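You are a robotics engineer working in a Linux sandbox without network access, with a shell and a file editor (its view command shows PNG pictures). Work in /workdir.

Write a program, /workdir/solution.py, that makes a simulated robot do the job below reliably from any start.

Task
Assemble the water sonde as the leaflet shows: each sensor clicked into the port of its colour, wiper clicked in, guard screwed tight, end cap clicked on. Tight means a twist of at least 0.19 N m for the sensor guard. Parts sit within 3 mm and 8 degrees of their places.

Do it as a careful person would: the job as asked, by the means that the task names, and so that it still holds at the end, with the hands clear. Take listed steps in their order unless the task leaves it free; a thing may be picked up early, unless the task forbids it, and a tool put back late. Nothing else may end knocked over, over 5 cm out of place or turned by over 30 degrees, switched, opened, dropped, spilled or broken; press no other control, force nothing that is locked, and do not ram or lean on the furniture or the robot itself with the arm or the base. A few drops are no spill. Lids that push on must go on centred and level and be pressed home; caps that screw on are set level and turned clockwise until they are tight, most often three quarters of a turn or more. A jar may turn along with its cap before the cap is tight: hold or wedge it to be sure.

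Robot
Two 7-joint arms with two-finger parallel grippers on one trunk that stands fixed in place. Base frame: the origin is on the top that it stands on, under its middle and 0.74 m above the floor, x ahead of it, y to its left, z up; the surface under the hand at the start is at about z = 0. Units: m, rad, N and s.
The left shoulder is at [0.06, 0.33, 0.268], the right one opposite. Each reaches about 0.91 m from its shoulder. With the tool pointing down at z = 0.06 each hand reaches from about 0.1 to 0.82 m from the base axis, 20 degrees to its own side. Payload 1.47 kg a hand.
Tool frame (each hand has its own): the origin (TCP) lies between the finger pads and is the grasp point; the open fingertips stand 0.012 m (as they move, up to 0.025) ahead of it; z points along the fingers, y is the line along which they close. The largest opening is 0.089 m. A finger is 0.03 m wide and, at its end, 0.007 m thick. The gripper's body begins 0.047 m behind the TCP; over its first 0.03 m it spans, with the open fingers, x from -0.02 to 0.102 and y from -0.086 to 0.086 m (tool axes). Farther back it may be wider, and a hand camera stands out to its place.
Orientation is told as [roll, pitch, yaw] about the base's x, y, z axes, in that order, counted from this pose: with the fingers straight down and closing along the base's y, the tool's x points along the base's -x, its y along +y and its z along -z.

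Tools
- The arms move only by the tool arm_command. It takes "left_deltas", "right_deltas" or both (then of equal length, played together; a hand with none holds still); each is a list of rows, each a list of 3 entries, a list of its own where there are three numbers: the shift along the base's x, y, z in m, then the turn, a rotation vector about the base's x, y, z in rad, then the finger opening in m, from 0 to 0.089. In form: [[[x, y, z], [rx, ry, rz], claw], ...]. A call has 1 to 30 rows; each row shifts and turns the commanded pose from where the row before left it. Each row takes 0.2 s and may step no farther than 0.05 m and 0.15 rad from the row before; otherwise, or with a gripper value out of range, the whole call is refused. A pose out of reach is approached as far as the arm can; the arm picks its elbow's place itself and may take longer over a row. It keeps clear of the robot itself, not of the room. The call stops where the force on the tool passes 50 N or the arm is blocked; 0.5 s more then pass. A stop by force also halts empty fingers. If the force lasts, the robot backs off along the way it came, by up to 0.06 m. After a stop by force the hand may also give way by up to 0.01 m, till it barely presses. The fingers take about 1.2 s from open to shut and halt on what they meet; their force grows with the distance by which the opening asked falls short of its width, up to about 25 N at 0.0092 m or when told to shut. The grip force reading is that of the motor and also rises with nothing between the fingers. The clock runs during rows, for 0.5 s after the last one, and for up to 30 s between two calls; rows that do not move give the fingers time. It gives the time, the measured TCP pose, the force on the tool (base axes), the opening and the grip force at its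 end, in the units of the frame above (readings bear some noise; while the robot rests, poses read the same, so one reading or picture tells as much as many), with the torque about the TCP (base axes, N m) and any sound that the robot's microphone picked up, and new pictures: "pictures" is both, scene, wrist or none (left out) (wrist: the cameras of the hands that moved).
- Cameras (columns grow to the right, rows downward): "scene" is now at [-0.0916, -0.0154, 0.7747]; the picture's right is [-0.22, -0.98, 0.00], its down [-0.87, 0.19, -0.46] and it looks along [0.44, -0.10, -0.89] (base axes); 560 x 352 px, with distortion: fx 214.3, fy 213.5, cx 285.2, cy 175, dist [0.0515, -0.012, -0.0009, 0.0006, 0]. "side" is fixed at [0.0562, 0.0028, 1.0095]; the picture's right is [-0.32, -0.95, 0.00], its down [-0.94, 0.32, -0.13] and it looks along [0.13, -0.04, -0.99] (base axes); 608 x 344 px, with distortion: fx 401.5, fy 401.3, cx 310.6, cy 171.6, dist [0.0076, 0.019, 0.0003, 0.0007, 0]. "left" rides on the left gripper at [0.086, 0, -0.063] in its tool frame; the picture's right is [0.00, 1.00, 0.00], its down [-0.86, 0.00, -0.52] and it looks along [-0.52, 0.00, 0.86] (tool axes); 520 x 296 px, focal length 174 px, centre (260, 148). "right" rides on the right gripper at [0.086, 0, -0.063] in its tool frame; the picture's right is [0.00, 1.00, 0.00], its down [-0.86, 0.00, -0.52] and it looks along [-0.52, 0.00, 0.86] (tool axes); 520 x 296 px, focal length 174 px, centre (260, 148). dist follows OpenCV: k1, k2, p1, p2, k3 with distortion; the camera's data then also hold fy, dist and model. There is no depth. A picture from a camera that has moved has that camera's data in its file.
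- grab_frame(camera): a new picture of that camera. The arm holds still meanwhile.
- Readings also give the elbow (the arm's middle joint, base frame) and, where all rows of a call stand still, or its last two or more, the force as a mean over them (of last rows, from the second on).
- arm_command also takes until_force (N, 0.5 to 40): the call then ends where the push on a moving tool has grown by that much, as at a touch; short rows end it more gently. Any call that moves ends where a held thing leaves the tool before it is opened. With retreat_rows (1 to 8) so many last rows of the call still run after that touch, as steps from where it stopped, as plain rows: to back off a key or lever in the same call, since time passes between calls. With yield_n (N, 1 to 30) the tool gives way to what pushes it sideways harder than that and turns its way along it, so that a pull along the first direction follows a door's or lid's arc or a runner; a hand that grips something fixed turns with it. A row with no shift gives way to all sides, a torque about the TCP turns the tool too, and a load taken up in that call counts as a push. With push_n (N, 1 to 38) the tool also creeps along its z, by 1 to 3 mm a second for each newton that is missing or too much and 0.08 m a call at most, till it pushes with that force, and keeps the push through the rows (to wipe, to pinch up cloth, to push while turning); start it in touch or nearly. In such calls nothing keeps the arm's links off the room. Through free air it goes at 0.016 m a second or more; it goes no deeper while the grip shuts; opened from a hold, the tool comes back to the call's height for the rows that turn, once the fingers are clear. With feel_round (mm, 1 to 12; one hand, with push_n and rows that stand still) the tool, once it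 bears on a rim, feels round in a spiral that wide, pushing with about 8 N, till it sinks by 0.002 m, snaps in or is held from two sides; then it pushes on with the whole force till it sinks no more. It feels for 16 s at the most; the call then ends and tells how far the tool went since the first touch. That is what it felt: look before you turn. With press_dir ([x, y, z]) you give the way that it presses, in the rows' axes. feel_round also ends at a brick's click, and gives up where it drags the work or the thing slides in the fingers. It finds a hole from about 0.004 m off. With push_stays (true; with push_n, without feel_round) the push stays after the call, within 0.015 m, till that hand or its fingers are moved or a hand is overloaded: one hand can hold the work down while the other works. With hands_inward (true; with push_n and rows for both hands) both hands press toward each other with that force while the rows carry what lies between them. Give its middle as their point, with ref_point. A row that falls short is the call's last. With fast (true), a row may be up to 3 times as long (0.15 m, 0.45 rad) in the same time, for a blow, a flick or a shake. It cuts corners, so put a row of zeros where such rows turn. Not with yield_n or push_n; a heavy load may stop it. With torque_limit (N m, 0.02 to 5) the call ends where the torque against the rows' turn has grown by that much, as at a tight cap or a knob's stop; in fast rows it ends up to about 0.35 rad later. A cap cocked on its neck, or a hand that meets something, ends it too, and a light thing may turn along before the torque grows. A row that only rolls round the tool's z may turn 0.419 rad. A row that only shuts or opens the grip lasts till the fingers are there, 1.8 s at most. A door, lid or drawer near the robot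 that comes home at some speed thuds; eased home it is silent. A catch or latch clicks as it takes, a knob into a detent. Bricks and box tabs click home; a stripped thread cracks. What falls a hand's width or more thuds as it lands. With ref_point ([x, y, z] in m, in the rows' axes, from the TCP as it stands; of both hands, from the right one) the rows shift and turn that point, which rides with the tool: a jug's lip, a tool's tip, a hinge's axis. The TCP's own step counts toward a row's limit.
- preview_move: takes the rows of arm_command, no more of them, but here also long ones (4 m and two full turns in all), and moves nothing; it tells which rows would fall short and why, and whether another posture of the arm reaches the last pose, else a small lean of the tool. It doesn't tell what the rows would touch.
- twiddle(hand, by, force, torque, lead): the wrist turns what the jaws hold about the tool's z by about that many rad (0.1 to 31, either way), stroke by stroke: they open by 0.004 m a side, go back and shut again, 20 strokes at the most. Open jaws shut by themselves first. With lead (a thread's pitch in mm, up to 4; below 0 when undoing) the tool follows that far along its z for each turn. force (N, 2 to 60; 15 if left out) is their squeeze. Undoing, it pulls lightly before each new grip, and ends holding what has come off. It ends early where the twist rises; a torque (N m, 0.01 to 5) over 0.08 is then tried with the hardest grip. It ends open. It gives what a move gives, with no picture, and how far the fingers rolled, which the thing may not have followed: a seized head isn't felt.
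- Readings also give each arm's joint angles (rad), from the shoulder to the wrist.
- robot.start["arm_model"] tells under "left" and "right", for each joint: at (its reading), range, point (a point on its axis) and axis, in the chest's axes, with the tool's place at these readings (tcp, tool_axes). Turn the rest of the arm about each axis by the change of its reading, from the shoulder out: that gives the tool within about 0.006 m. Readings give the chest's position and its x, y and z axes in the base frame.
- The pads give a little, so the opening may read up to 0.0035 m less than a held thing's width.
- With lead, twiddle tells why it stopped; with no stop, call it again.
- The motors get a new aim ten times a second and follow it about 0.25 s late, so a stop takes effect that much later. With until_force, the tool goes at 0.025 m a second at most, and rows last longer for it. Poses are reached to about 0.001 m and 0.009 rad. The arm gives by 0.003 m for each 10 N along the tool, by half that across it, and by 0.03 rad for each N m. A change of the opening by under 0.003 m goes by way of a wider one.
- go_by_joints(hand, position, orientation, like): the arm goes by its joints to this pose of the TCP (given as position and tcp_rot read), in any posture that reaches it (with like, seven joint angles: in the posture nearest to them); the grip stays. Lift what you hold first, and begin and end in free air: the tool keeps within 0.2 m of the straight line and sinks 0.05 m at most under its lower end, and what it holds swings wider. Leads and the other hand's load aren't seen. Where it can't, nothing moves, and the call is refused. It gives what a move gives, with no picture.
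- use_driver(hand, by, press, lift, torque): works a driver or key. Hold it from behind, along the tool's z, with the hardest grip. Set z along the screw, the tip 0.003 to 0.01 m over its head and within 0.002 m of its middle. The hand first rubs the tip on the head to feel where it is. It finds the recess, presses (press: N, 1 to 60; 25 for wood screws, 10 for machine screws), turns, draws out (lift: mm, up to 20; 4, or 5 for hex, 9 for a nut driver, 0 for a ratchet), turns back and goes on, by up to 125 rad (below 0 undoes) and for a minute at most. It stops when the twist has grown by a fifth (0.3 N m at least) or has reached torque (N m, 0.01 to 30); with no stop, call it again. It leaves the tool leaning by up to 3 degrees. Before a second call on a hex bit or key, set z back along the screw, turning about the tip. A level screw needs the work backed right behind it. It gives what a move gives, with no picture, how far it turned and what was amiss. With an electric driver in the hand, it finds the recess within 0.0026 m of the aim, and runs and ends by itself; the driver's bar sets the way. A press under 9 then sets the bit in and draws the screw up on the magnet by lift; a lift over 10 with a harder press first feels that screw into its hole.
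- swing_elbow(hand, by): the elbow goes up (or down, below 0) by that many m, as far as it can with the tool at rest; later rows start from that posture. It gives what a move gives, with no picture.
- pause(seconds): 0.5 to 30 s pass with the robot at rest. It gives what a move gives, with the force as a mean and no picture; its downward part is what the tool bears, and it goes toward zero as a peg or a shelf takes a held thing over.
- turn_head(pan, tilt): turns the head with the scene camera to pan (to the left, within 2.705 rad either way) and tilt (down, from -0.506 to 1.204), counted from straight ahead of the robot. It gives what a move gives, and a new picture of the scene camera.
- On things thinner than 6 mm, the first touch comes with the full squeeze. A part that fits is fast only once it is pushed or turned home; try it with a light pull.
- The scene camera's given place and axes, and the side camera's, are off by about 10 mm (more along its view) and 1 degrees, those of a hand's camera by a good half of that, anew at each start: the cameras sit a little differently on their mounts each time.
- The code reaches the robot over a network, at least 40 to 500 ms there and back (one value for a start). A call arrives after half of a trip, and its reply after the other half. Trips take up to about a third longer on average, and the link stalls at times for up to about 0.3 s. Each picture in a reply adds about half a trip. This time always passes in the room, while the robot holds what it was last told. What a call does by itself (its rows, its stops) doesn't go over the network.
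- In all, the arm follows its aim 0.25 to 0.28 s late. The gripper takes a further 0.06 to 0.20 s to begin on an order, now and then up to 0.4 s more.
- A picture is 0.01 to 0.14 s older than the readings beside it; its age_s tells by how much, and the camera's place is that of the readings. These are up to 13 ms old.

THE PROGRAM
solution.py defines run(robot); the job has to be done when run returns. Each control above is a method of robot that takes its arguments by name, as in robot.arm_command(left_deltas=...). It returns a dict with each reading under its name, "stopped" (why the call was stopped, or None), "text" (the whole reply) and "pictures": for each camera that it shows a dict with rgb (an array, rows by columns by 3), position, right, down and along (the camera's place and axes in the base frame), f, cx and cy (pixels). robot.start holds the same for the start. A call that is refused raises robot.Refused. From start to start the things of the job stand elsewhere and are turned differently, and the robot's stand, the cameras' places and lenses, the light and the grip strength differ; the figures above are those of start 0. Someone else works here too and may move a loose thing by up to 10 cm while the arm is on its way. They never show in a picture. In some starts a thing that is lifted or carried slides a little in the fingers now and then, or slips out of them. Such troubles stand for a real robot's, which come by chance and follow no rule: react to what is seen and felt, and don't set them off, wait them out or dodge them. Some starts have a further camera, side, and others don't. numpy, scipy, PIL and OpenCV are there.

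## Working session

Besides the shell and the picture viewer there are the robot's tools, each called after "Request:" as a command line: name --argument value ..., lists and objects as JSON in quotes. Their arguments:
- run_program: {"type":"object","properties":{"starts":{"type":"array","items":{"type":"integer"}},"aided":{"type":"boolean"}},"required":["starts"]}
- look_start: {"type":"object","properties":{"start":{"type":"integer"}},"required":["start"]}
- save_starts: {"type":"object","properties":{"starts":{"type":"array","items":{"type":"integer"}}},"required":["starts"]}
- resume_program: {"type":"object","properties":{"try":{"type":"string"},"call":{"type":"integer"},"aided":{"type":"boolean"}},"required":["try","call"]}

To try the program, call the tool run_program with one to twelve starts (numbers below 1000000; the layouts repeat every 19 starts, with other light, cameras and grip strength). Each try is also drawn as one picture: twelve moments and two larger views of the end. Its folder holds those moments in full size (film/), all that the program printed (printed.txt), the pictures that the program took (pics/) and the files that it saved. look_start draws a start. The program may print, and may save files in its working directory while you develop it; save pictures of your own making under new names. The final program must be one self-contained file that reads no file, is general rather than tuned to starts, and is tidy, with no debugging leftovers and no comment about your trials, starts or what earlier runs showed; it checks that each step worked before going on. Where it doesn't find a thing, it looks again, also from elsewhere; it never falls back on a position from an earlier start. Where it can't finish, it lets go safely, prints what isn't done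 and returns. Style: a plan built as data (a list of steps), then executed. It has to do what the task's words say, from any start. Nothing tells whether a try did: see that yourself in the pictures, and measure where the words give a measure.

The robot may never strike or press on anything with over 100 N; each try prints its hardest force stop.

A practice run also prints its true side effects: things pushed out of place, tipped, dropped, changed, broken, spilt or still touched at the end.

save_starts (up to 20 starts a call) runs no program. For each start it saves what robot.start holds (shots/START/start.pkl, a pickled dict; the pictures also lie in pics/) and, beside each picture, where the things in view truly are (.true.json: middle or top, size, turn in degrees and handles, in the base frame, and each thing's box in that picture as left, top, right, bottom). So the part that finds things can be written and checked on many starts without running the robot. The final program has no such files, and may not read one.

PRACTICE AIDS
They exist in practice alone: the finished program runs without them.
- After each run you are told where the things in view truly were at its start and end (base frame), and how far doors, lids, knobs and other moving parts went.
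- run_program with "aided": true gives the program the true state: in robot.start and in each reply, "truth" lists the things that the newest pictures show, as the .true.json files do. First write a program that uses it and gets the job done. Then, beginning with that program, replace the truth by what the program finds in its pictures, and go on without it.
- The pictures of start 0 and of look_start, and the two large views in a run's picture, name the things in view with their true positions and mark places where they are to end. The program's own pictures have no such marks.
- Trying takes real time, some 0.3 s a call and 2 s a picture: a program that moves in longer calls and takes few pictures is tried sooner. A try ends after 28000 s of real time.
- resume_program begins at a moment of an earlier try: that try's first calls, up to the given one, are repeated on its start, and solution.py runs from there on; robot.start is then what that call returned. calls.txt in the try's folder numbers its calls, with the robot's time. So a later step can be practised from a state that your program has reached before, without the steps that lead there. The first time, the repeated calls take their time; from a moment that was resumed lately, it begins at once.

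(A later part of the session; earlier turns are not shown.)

View /workdir/view/a.png

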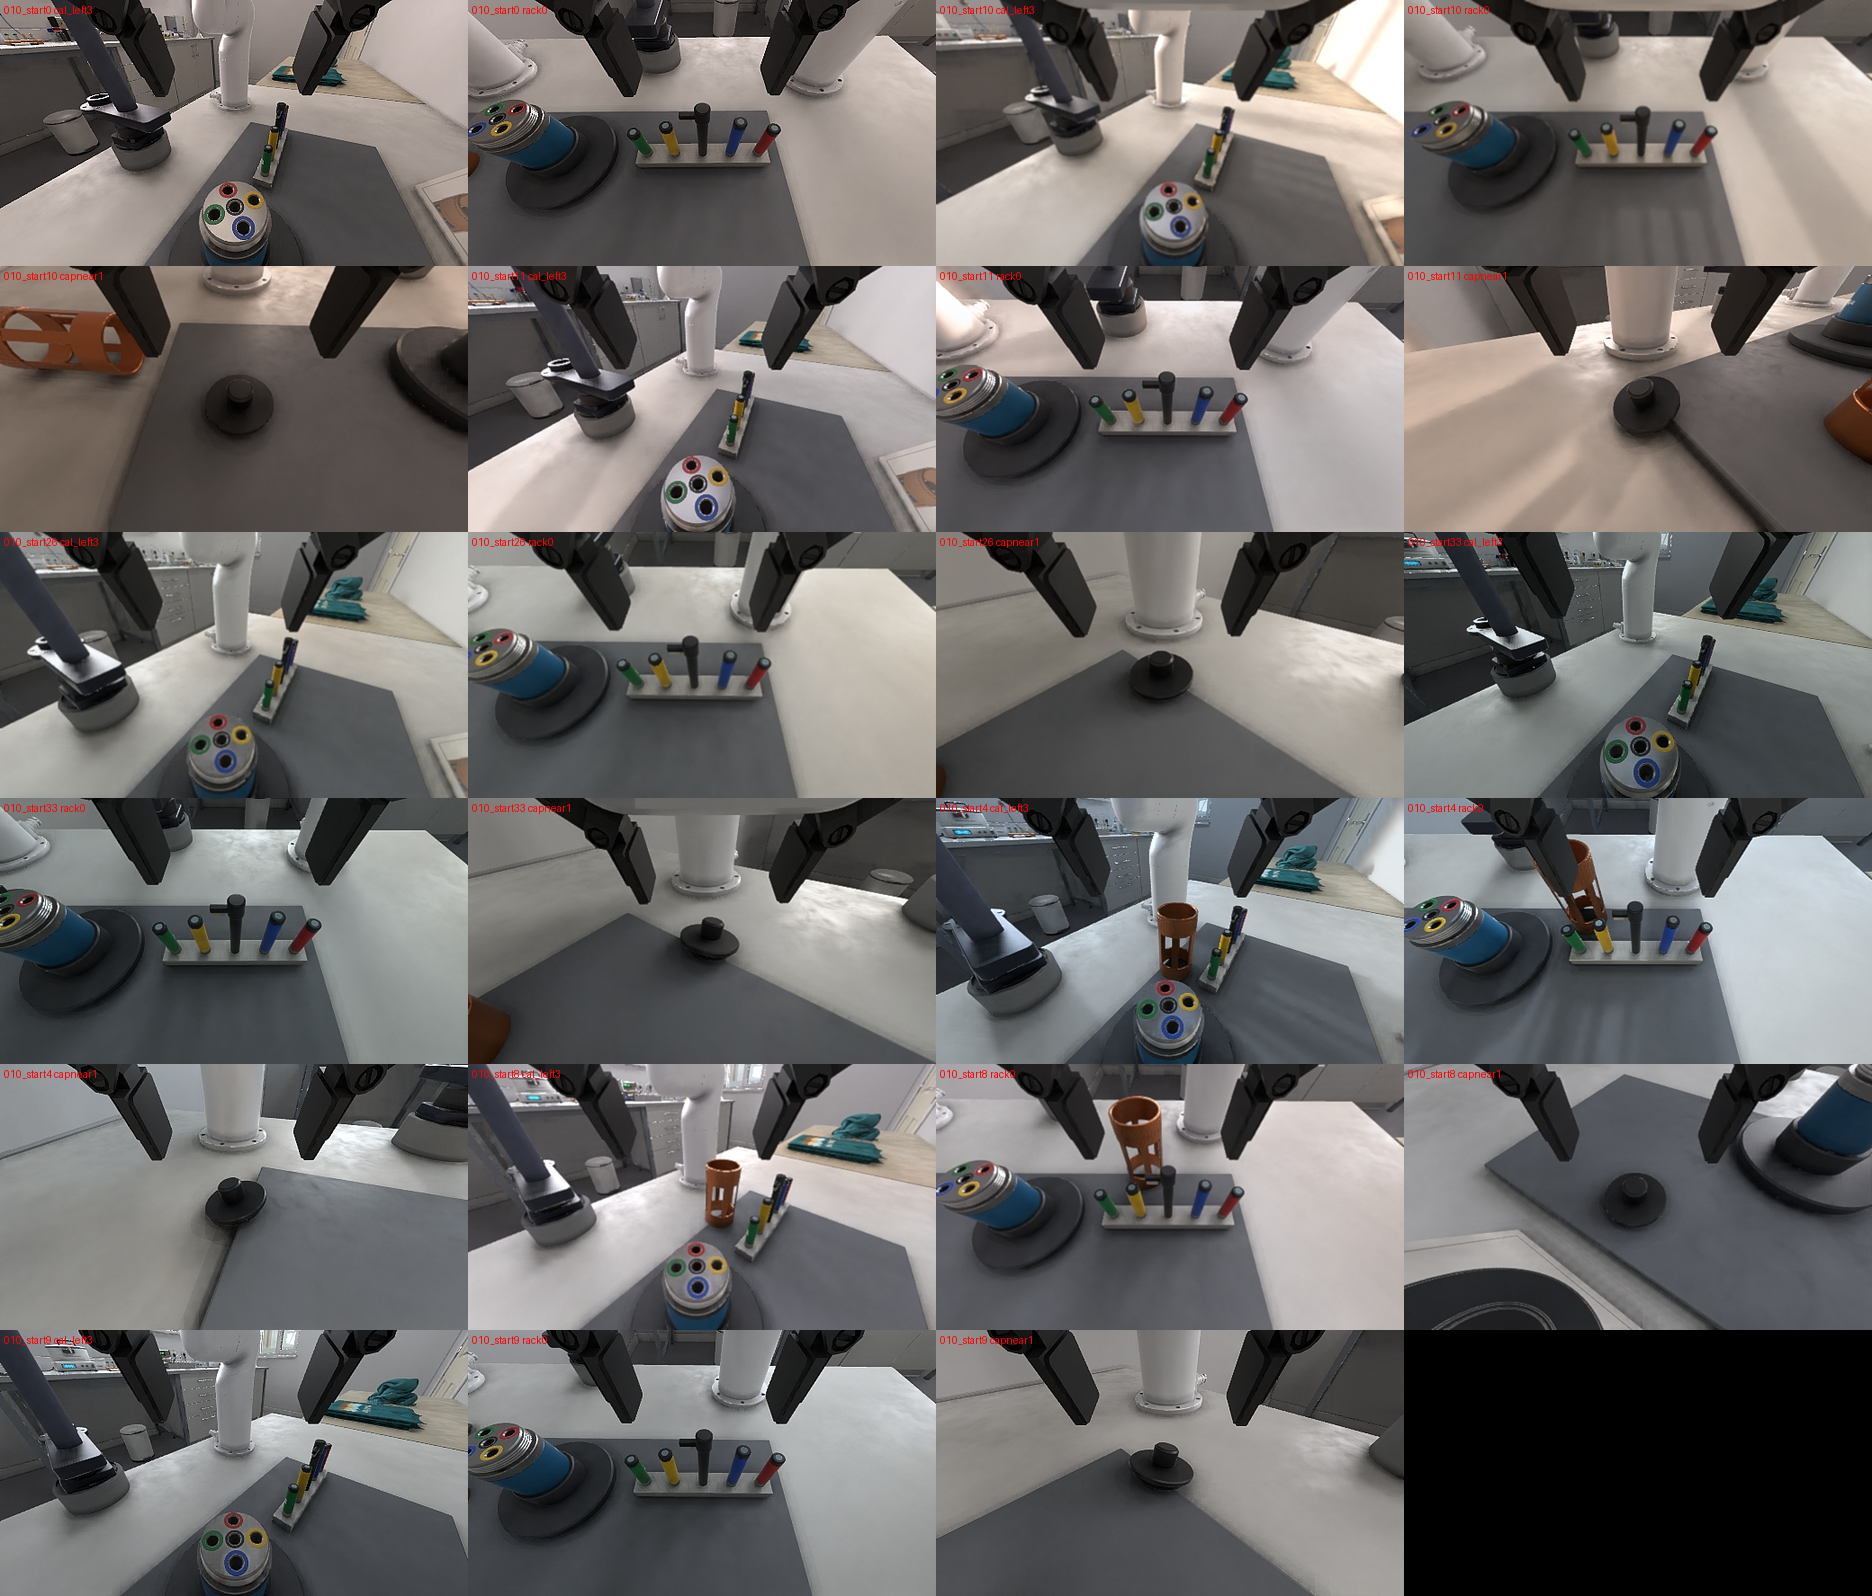

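```bash
cd /workdir && ls -la . src dev runs | head -120 && cat src/a_geometry.py
```

```text
.:
total 52
drwxr-xr-x  9 agent agent 4096 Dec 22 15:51 .
drwxr-xr-x 22 root  root  4096 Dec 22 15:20 ..
drwxr-xr-x  2 agent agent 4096 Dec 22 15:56 dev
drwxr-xr-x  2 agent agent 4096 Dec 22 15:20 pics
drwxr-xr-x 24 agent agent 4096 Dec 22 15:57 runs
drwxr-xr-x 29 agent agent 4096 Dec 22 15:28 shots
-rw-r--r--  1 agent agent 9790 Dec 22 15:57 solution.py
drwxr-xr-x  2 agent agent 4096 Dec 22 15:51 src
drwxr-xr-x  3 agent agent 4096 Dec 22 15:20 start0
drwxr-xr-x  2 agent agent 4096 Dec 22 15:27 view

dev:
total 36
drwxr-xr-x 2 agent agent 4096 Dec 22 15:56 .
drwxr-xr-x 9 agent agent 4096 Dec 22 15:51 ..
-rw-r--r-- 1 agent agent 2455 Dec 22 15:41 base.py
-rw-r--r-- 1 agent agent 4674 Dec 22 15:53 collect.py
-rw-r--r-- 1 agent agent  745 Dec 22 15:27 mont.py
-rw-r--r-- 1 agent agent  761 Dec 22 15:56 ms.py
-rw-r--r-- 1 agent agent  646 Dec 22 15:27 rect.py
-rw-r--r-- 1 agent agent  841 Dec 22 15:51 t1.py

runs:
total 96
drwxr-xr-x 24 agent agent 4096 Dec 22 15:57 .
drwxr-xr-x  9 agent agent 4096 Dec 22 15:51 ..
drwxr-xr-x  4 agent agent 4096 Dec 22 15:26 002_start5
drwxr-xr-x  4 agent agent 4096 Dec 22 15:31 004_start7
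drwxr-xr-x  4 agent agent 4096 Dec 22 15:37 005_start5
drwxr-xr-x  3 agent agent 4096 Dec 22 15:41 006_start5
drwxr-xr-x  4 agent agent 4096 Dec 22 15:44 007_start5
drwxr-xr-x  4 agent agent 4096 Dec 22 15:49 008_start1
drwxr-xr-x  4 agent agent 4096 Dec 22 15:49 008_start13
drwxr-xr-x  4 agent agent 4096 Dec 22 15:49 008_start15
drwxr-xr-x  4 agent agent 4096 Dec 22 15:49 008_start16
drwxr-xr-x  4 agent agent 4096 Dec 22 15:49 008_start17
drwxr-xr-x  4 agent agent 4096 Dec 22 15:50 008_start18
drwxr-xr-x  4 agent agent 4096 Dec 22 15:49 008_start2
drwxr-xr-x  4 agent agent 4096 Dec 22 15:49 008_start6
drwxr-xr-x  4 agent agent 4096 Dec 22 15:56 009_start3
drwxr-xr-x  4 agent agent 4096 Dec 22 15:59 010_start0
drwxr-xr-x  4 agent agent 4096 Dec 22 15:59 010_start10
drwxr-xr-x  4 agent agent 4096 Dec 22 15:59 010_start11
drwxr-xr-x  4 agent agent 4096 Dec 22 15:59 010_start26
drwxr-xr-x  4 agent agent 4096 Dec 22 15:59 010_start33
drwxr-xr-x  4 agent agent 4096 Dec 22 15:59 010_start4
drwxr-xr-x  4 agent agent 4096 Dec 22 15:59 010_start8
drwxr-xr-x  4 agent agent 4096 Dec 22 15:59 010_start9

src:
total 16
drwxr-xr-x 2 agent agent 4096 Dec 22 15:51 .
drwxr-xr-x 9 agent agent 4096 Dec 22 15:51 ..
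-rw-r--r-- 1 agent agent 5104 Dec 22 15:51 a_geometry.py
"""Assembles the water sonde: four sensors, the wiper, the guard and the end cap.

Every part is found with the hand cameras, which are first calibrated on the coloured
ports of the sonde body.  Lengths are in metres, angles in radians, forces in newtons.
"""
import itertools
import math
from dataclasses import dataclass

import cv2
import numpy as np
from scipy import ndimage
from scipy.optimize import least_squares
from scipy.spatial.transform import Rotation

# ---------------------------------------------------------------------------- geometry

X, Y, Z = np.eye(3)
ZERO = np.zeros(3)
FINGERS_DOWN = np.diag([-1.0, 1.0, -1.0])
norm = np.linalg.norm


def unit(v):
    return v / np.maximum(norm(v, axis=-1, keepdims=True), 1e-12)


def turn(rotvec):
    return cv2.Rodrigues(np.asarray(rotvec, float))[0]


def rotvec_of(matrix):
    return Rotation.from_matrix(matrix).as_rotvec()


def angle_between(a, b):
    return math.atan2(norm(np.cross(a, b)), np.dot(a, b))


def swing(a, b):
    """The shortest rotation that takes direction a to direction b."""
    normal = np.cross(a, b)
    if norm(normal) < 1e-9:
        normal = np.cross(a, X if abs(a[0]) < 0.9 else Y)
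    return turn(unit(normal) * angle_between(a, b))


def wrapped(angle):
    return (angle + math.pi) % (2 * math.pi) - math.pi


def heading(angles):
    """Level unit vectors at these angles."""
    return np.stack([np.cos(angles), np.sin(angles), np.zeros_like(angles)], -1)


def round_the_clock(count):
    return np.arange(count) * 2 * math.pi / count


class Pose:
    """A rigid frame with origin p whose axes are the columns of R."""

    def __init__(self, p=ZERO, R=np.eye(3)):
        self.p, self.R = np.array(p, float), np.array(R, float)

    def __matmul__(self, other):
        return Pose(self.p + self.R @ other.p, self.R @ other.R)

    @property
    def axis(self):
        return self.R[:, 2]

    def inverse(self):
        return Pose(-self.R.T @ self.p, self.R.T)

    def to_world(self, points):
        return np.asarray(points) @ self.R.T + self.p

    def to_local(self, points):
        return (np.asarray(points) - self.p) @ self.R

    def shifted(self, shift):
        return Pose(self.p + shift, self.R)

    def turned(self, rotvec, centre):
        R = turn(rotvec)
        return Pose(centre + R @ (self.p - centre), R @ self.R)

    def toward(self, other, share):
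        return Pose(self.p + share * (other.p - self.p),
                    turn(share * rotvec_of(other.R @ self.R.T)) @ self.R)

    def gap(self, other):
        """Distance and angle to another pose."""
        return norm(other.p - self.p), norm(rotvec_of(other.R @ self.R.T))


def pointing_down(yaw, lean=0.0, roll=0.0):
    """Tool axes for downward fingers, leant about the closing line and rolled across it."""
    return turn(yaw * Z) @ FINGERS_DOWN @ turn(lean * Y) @ turn(roll * X)


class Chain:
    """Kinematics of one arm."""

    MARGINS = np.array([0.3, 0.08, 0.0, 0.05, 0.3, 0.08, 0.7])
    FREE = [0, 1, 3, 4, 5, 6]

    def __init__(self, start, side):
        model = start["arm_model"][side]
        chest = Pose(start["chest position"], np.array(start["chest axes"]).T)
        self.at = np.array(model["at"])
        self.low, self.high = np.array(model["range"]).T
        self.points = chest.to_world(model["point"])
        self.axes = unit(np.array(model["axis"]) @ chest.R.T)
        self.tool = chest @ Pose(model["tcp"], np.array(model["tool_axes"]).T)
        self.shoulder = self.points[0]

    def forward(self, joints):
        """The tool's pose, and a point and the axis of each joint."""
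        frame, points, axes = Pose(), [], []
        for point, axis, change in zip(self.points, self.axes, joints - self.at):
            points.append(frame.to_world(point))
            axes.append(frame.R @ axis)
            frame = frame.turned(axes[-1] * change, points[-1])
        return frame @ self.tool, np.array(points), np.array(axes)

    def solve(self, pose):
        """Joint angles for this tool pose with the elbow up, or None if out of easy reach."""
        reach = pose.p - 0.25 * pose.axis - self.shoulder
        bearing = math.atan2(reach[1], reach[0])
        joints = np.array([bearing * self.axes[0, 2], -0.3, 0.0, 2.3, 0.0, 1.1, 0.0])
        first, _, axes = self.forward(joints)
        twist = rotvec_of(swing(pose.axis, first.axis) @ pose.R @ first.R.T)
        joints[6] = twist @ axes[6]
        for _ in range(40):
            tool, points, axes = self.forward(joints)
            error = np.r_[pose.p - tool.p, 0.3 * rotvec_of(pose.R @ tool.R.T)]
            if norm(error) < 2e-4:
                joints[6] = wrapped(joints[6])
                inside = (joints > self.low + self.MARGINS) & (joints < self.high - self.MARGINS)
                return joints if inside.all() else None
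            slopes = np.hstack([np.cross(axes, tool.p - points), 0.3 * axes])[self.FREE]
            step = np.linalg.solve(slopes @ slopes.T + 1e-5 * np.eye(6), slopes @ error)
            joints[self.FREE] += step * min(1.0, 0.35 / abs(step).max())
        return None
```

```bash
cd /workdir && cat dev/collect.py && cat dev/mont.py dev/ms.py
```

```text
import pickle
class H:
    def __init__(s,robot,st,side):
        s.r=robot; s.st=st; s.side=side; s.chain=Chain(robot.start,side); s.claw=0.089; s.aim=s.pose
    @property
    def pose(s):
        l=s.st['last']; return Pose(l[s.side+'_position'],Rotation.from_euler('xyz',l[s.side+'_tcp_rot']).as_matrix()@FINGERS_DOWN)
    def play(s,poses,**kw):
        rows=[]
        for p in poses:
            d,a=s.aim.gap(p); n=max(1,math.ceil(d/0.045),math.ceil(a/0.14))
            rows+=[[((p.p-s.aim.p)/n).tolist(),(rotvec_of(p.R@s.aim.R.T)/n).tolist(),s.claw]]*n; s.aim=p
        rows.append([[0,0,0],[0,0,0],s.claw])
        for i in range(0,len(rows),30):
            l=s.st['last']=s.r.arm_command(**{s.side+'_deltas':rows[i:i+30]},**kw)
            ex=[f'{k}:{v}' for k,v in l.items() if 'reach' in k or 'stopped ' in k or k=='heard']
            if ex: print(ex)
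        e=s.pose.p-s.aim.p
        s.st['log'].append((s.side,s.aim.p,e,rotvec_of(s.pose.R@s.aim.R.T),l[s.side+'_joint angles'],l[s.side+'_elbow']))
        if norm(e)>0.004: print('off',e); s.aim=s.pose
    def joints(s,p):
        q=s.chain.solve(p)
        s.st['last']=s.r.go_by_joints(hand=s.side,position=p.p.tolist(),orientation=Rotation.from_matrix(p.R@FINGERS_DOWN).as_euler('xyz').tolist(),like=q.tolist()); s.aim=p
    def travel(s,t,h=0.2):
        a=s.aim.shifted(Z*max(0,h-s.aim.p[2])); b=t.shifted(Z*max(0,h-t.p[2]))
        qa,qb=s.chain.solve(a),s.chain.solve(b)
        if qa is None or qb is None or s.chain.solve(t) is None: return False
        n=max(1,math.ceil(abs(qa-qb).max()/0.13))
        mid=[]
        for k in range(1,n):
            p=s.chain.forward(qa+(qb-qa)*k/n)[0]; p.p[2]=a.p[2]+(b.p[2]-a.p[2])*k/n; mid.append(p)
        s.play([a]+mid+[b,t]); return True
    def view(s,target,yaw,lean=0,roll=0,at=(0.04,0,0.05)):
        R=pointing_down(yaw,lean,roll); return Pose(np.array(target)-R@np.array(at),R)
def run(robot):
    st={'last':robot.start,'log':[]}; shots={}
    T={t['name']:t for t in robot.start['truth']}
    L,R=H(robot,st,'left'),H(robot,st,'right')
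    def shot(cam,name):
        r=robot.grab_frame(camera=cam); p=dict(r['pictures'][cam]); T.update({t['name']:t for t in r['truth']})
        p.update(cam=cam,truth=dict(T),state={k:v for k,v in st['last'].items() if k.startswith(('left_','right_'))}); shots[name]=p
    pi=math.pi
    park=lambda h:Pose([0.36,0.40 if h is L else -0.40,0.30],pointing_down(pi))
    for h in sorted((L,R),key=lambda h:-abs(h.pose.p[1])): h.joints(park(h))
    shot('scene','scene')
    for h,y in((L,0.2),(R,-0.2)):
        h.travel(Pose([0.36,y,0.30],pointing_down(pi))); shot(h.side,'survey_'+h.side); h.travel(park(h))
    body=np.array([*T['sonde body']['centre'][:2],0.108])
    for h in (L,R):
        az=math.atan2(*(body-h.chain.shoulder)[1::-1])+pi
        for i,(yaw,lean,roll,at) in enumerate([(0,0,0,(0.02,0,0.12)),(-1.6,0,0,(0.06,0.0,0.055)),(-0.8,0,0.35,(0.03,-0.05,0.065)),(0,-0.45,0,(0.075,0,0.07)),(0,0.3,0,(-0.02,0,0.06)),(0.8,0,-0.35,(0.03,0.05,0.065)),(1.6,0,0,(0.06,0,0.055))]):
            if h.travel(h.view(body,az+yaw,lean,roll,at),0.16): shot(h.side,f'cal_{h.side}{i}')
        if h is L:
            for i,(yaw,dy,at) in enumerate([(pi,0.195,(0.0,0,0.09)),(pi-0.9,0.195,(0.0,0,0.09)),(pi+0.9,0.195,(0.0,0,0.09)),(pi/2,0.157,(0,0,0.08))]):
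                if h.travel(h.view([body[0],body[1]+dy,0.07],yaw,at=at)): shot(h.side,f'rack{i}')
        for n,key,dz in(('sensor guard','guard',0.10),('end cap','cap',0.13),('end cap','capnear',0.06)):
            c=np.array(T[n]['centre'])
            if (c[1]>0.1)!=(h is L): continue
            az=math.atan2(*(c-h.chain.shoulder)[1::-1])+pi
            for i,yaw in enumerate((-0.9,0,0.9)):
                for lean in (0,-0.3,-0.5):
                    c=np.array(T[n]['centre'])
                    if key=='capnear' and norm(c[:2]-T['sensor guard']['centre'][:2])<0.135: continue
                    if h.travel(h.view(c,az+yaw,lean,at=(0.01,0,dz))): shot(h.side,f'{key}{i}'); break
        h.travel(park(h))
    if EXTRA:
        for i,(pan,tilt) in enumerate([(0,0.2),(-1.2,0.6),(1.2,0.6)]):
            robot.turn_head(pan=pan,tilt=tilt); shot('scene',f'room{i}')
        L.claw=0.02
        L.travel(Pose([0.30,0.0,0.26],pointing_down(pi-0.785)))
        print(R.travel(R.view([0.30,0,0.26],pi-0.785,0.8,at=(-0.03,0,0.065)))); shot('right','grip0')
        L.travel(Pose([0.30,0.0,0.26],pointing_down(pi-0.785-pi/2))); shot('right','grip1')
        R.travel(park(R)); L.travel(park(L))
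        print(R.travel(Pose([0.25,-0.2,0.2],pointing_down(pi*0.75,0.3)))); shot('right','trunk')
    pickle.dump((shots,st['log']),open('shots.pkl','wb'))
import sys,pickle,numpy as np
from PIL import Image, ImageDraw
# usage: mont.py out cols scale rot files...
out,cols,scale,rot=sys.argv[1],int(sys.argv[2]),float(sys.argv[3]),int(sys.argv[4])
ims=[]
for f in sys.argv[5:]:
    a=pickle.load(open(f,'rb'))['rgb'] if f.endswith('.pkl') else np.array(Image.open(f).convert('RGB'))
    im=Image.fromarray(a)
    if rot: im=im.rotate(180)
    im=im.resize((int(im.width*scale),int(im.height*scale)),Image.LANCZOS)
    ImageDraw.Draw(im).text((4,4),'/'.join(f.split('/')[-2:]),fill=(255,0,0))
    ims.append(im)
w=max(i.width for i in ims);h=max(i.height for i in ims)
W=Image.new('RGB',(w*cols,h*((len(ims)+cols-1)//cols)))
for j,im in enumerate(ims): W.paste(im,(w*(j%cols),h*(j//cols)))
W.save(out)
import sys,pickle,numpy as np,re
from PIL import Image, ImageDraw
# usage: ms.py out cols scale regex shots.pkl...
out,cols,scale,rx=sys.argv[1],int(sys.argv[2]),float(sys.argv[3]),sys.argv[4]
ims=[]
for f in sys.argv[5:]:
    S=pickle.load(open(f,'rb'))[0]
    for n,p in S.items():
        if not re.search(rx,n): continue
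        im=Image.fromarray(p['rgb'])
        if p['cam']!='scene': im=im.rotate(180)
        im=im.resize((int(520*scale),int(296*scale)),Image.LANCZOS)
        ImageDraw.Draw(im).text((4,4),f.split('/')[-2]+' '+n,fill=(255,0,0)); ims.append(im)
w=max(i.width for i in ims);h=max(i.height for i in ims)
W=Image.new('RGB',(w*cols,h*((len(ims)+cols-1)//cols)))
for j,im in enumerate(ims): W.paste(im,(w*(j%cols),h*(j//cols)))
W.save(out)
```

```bash
cd /workdir && python dev/ms.py view/a.png 3 1.0 'scene|survey|cal_left[0-6]|rack[0-1]' runs/010_start4/shots.pkl && python dev/ms.py view/b.png 3 1.0 'rack[23]|guard|cap' runs/010_start4/shots.pkl
```

```text
(no output)
```

View /workdir/view/a.png

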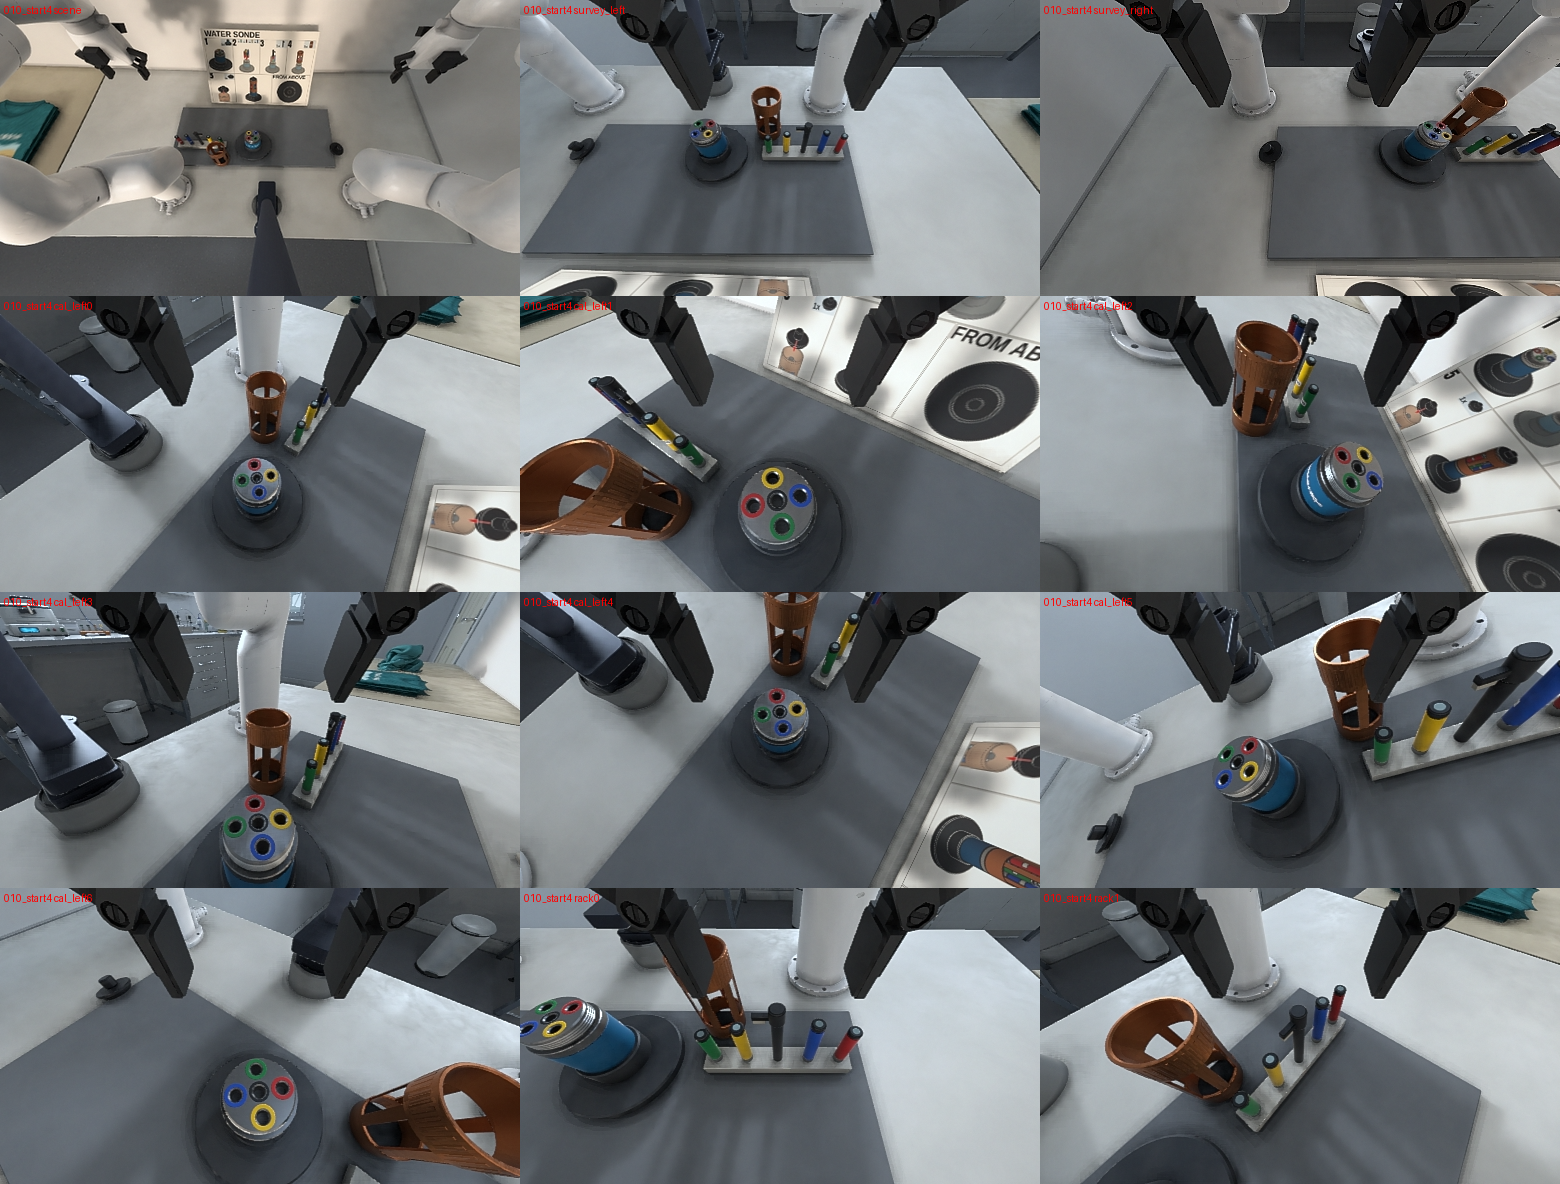

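View /workdir/view/b.png

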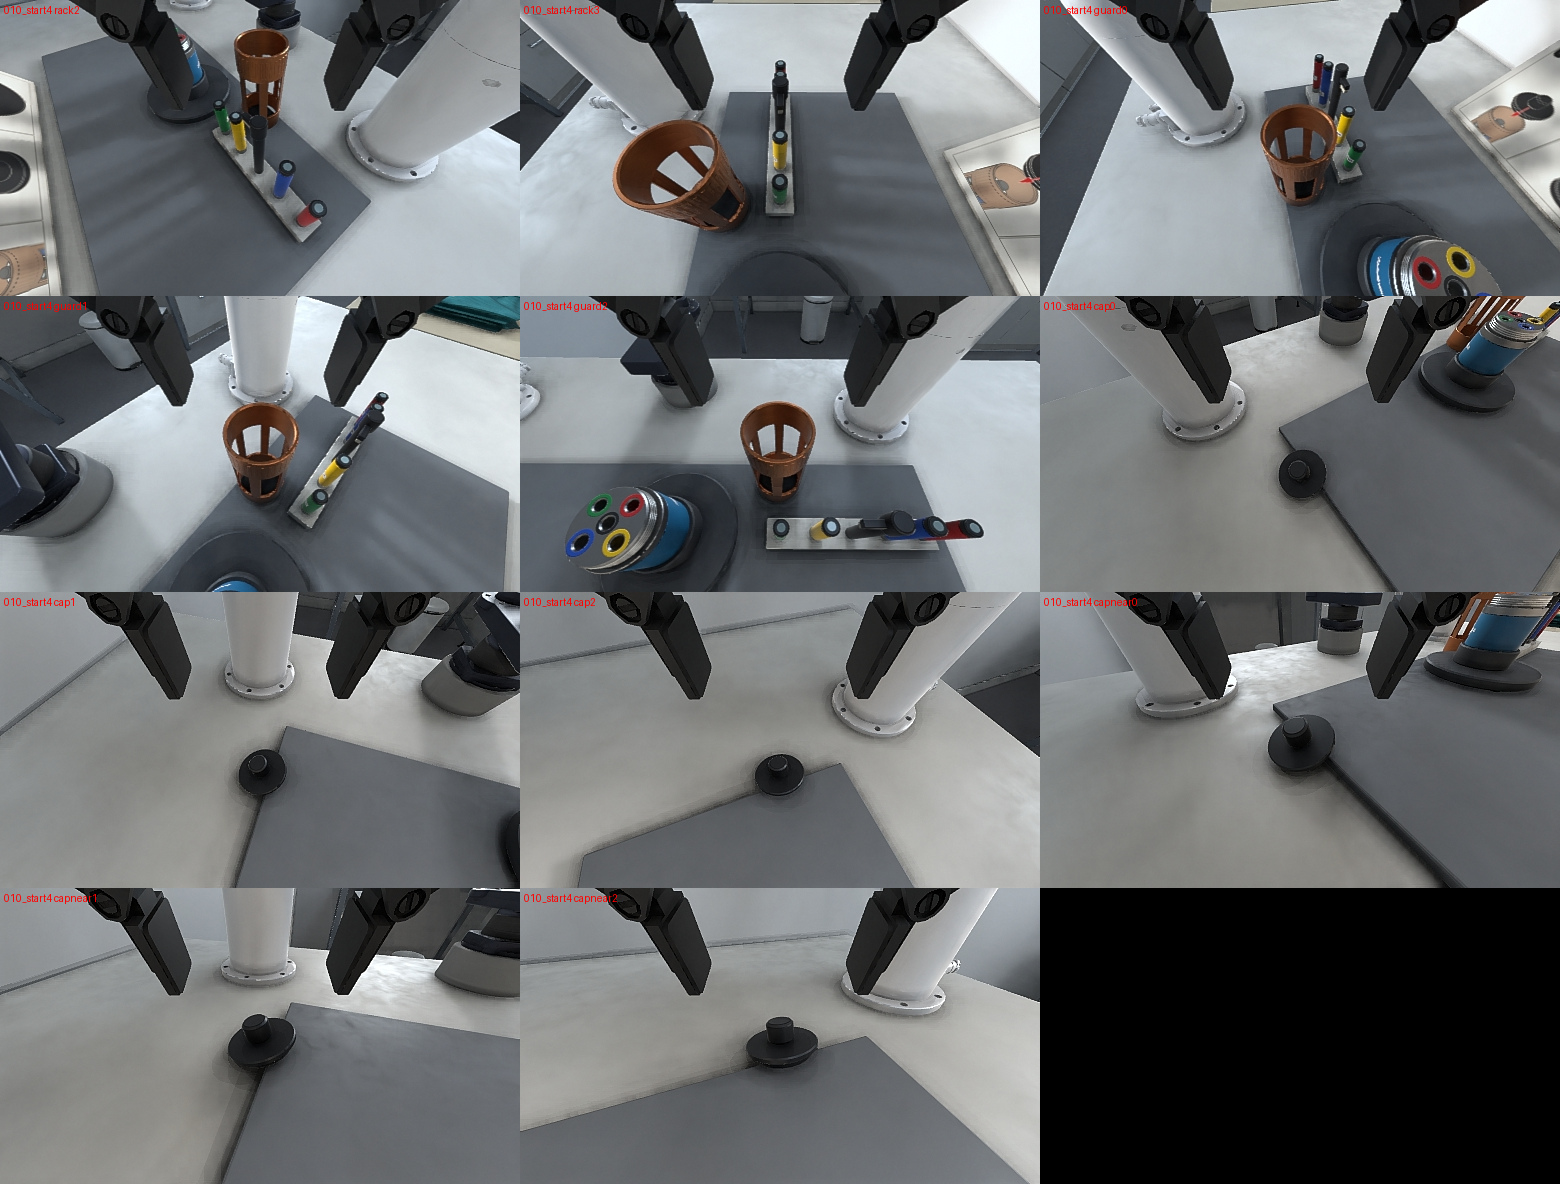

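```bash
cd /workdir && python - <<'E'
import pickle,numpy as np
S,log=pickle.load(open('runs/010_start4/shots.pkl','rb'))
p=S['rack0']
print({k:v for k,v in p.items() if k not in('rgb','truth','state')})
for k,v in p['truth'].items(): print(k,{a:b for a,b in v.items() if a!='name'})
print(p['state'])
st=pickle.load(open('shots/0/start.pkl','rb'))
print(st['arm_model']['left'])
print({k:v for k,v in S['scene'].items() if k not in('rgb','truth','state')})
E
ls runs/002_start5/*.pkl; python dev/mont.py view/a.png 3 1.0 0 runs/002_start5/leaf[1-6].pkl; python dev/ms.py view/b.png 2 1.5 'grip|trunk' runs/009_start3/shots.pkl
```

```text
{'position': array([0.3401, 0.2513, 0.2243]), 'right': array([ 0.e+00, -1.e+00, -9.e-04]), 'down': array([-8.547e-01, -5.000e-04,  5.192e-01]), 'along': array([-5.192e-01,  7.000e-04, -8.547e-01]), 'f': 173.7, 'cx': 260.0, 'cy': 148.0, 'age_s': 0.051, 'cam': 'left'}
oxygen sensor {'centre': [0.252, 0.288, 0.058], 'size': [0.014, 0.014, 0.085], 'yaw': -90.0, 'tilt': 0, 'foot_top_z': [0.015, 0.1]}
turbidity sensor {'centre': [0.252, 0.212, 0.055], 'size': [0.014, 0.014, 0.079], 'yaw': -90.0, 'tilt': 0, 'foot_top_z': [0.015, 0.094]}
acidity sensor {'centre': [0.252, 0.326, 0.052], 'size': [0.014, 0.014, 0.073], 'yaw': -90.0, 'tilt': 0, 'foot_top_z': [0.015, 0.088]}
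salinity sensor {'centre': [0.252, 0.174, 0.049], 'size': [0.014, 0.014, 0.067], 'yaw': -90.0, 'tilt': 0, 'foot_top_z': [0.015, 0.082]}
wiper {'centre': [0.252, 0.243, 0.068], 'size': [0.03, 0.015, 0.106], 'yaw': -90.0, 'tilt': 0, 'foot_top_z': [0.015, 0.121]}
sensor guard {'centre': [0.186, 0.171, 0.069], 'size': [0.059, 0.059, 0.118], 'yaw': -2.0, 'tilt': 0, 'foot_top_z': [0.01, 0.128]}
end cap {'centre': [0.242, -0.268, 0.021], 'size': [0.059, 0.059, 0.028], 'yaw': -111.0, 'tilt': 18, 'foot_top_z': [-0.004, 0.046]}
sonde leaflet {'centre': [0.576, 0.036, 0.133], 'size': [0.42, 0.193, 0.265], 'yaw': -91.0, 'tilt': 0, 'foot_top_z': [0.0, 0.265]}
sonde body {'centre': [0.252, 0.055, 0.059], 'size': [0.14, 0.14, 0.098], 'yaw': -90.0, 'tilt': 0, 'foot_top_z': [0.01, 0.108]}
sonde kit board {'centre': [0.307, 0.055, 0.013], 'size': [0.62, 0.29, 0.026], 'yaw': -90.0, 'tilt': 0, 'foot_top_z': [0.0, 0.026]}
{'left_position': [0.2536, 0.2518, 0.1608], 'left_tcp_rot': [0.0, -0.002, -3.142], 'left_force': [-0.4, -0.2, -0.1], 'left_moment': [-0.01, 0.04, 0.01], 'left_opening': 0.089, 'left_grip_force': 0.0, 'left_joint angles': [0.072, -1.0, 0.312, 2.95, 0.284, 1.185, 0.134], 'left_elbow': [-0.1606, 0.3296, 0.4671], 'right_position': [0.3595, -0.3971, 0.299], 'right_tcp_rot': [0.0, -0.002, -3.142], 'right_force': [-0.6, -0.6, -0.5], 'right_moment': [0.0, 0.0, -0.02], 'right_opening': 0.0885, 'right_grip_force': 0.0, 'right_joint angles': [-0.197, -0.592, -0.017, 2.368, -0.01, 1.365, -0.211], 'right_elbow': [-0.0578, -0.3087, 0.54]}
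{'at': [0.89099, -0.34139, -0.23946, 1.9141, -0.07976, 1.55998, -2.4754], 'range': [[-3.05433, 3.05433], [-2.02458, 2.05949], [-3.05433, 3.05433], [-0.05236, 3.15905], [-3.05433, 3.05433], [-1.65806, 3.10669], [-3.05433, 3.05433]], 'point': [[0.06, 0.33, 0.0], [0.06, 0.33, 0.0], [-0.0017, 0.4063, 0.2761], [0.0382, 0.3767, 0.2932], [0.3121, 0.1695, 0.3667], [0.3121, 0.1695, 0.3667], [0.3719, 0.1226, 0.2697]], 'axis': [[0.0, 0.0, -1.0], [0.7777, 0.6287, 0.0], [0.2104, -0.2603, -0.9423], [0.615, 0.7846, -0.0794], [-0.7865, 0.6175, 0.0109], [0.6176, 0.7865, 0.0002], [-0.0001, -0.0003, 1.0]], 'slides': [False, False, False, False, False, False, False], 'tcp': [0.3719, 0.1227, 0.1199], 'tool_axes': [[-1.0, -0.0005, -0.0001], [-0.0005, 1.0, 0.0002], [0.0001, 0.0003, -1.0]]}
{'position': array([-9.47e-02, -4.00e-04,  7.71e-01]), 'right': array([-0.0065, -1.    ,  0.    ]), 'down': array([-0.9145,  0.006 , -0.4045]), 'along': array([ 0.4045, -0.0026, -0.9145]), 'f': 226.5, 'cx': 285.2, 'cy': 175.0, 'fy': 225.7, 'dist': array([ 0.0515, -0.012 , -0.0009,  0.0006,  0.    ]), 'model': 'radial', 'age_s': 0.041, 'cam': 'scene'}
runs/002_start5/body1.pkl
runs/002_start5/body2.pkl
runs/002_start5/body3.pkl
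runs/002_start5/body4.pkl
runs/002_start5/cap1.pkl
runs/002_start5/guard1.pkl
runs/002_start5/guard2.pkl
runs/002_start5/leaf1.pkl
runs/002_start5/leaf2.pkl
runs/002_start5/leaf3.pkl
runs/002_start5/leaf4.pkl
runs/002_start5/leaf5.pkl
runs/002_start5/leaf6.pkl
runs/002_start5/rack1.pkl
runs/002_start5/rack2.pkl
runs/002_start5/rack3.pkl
```

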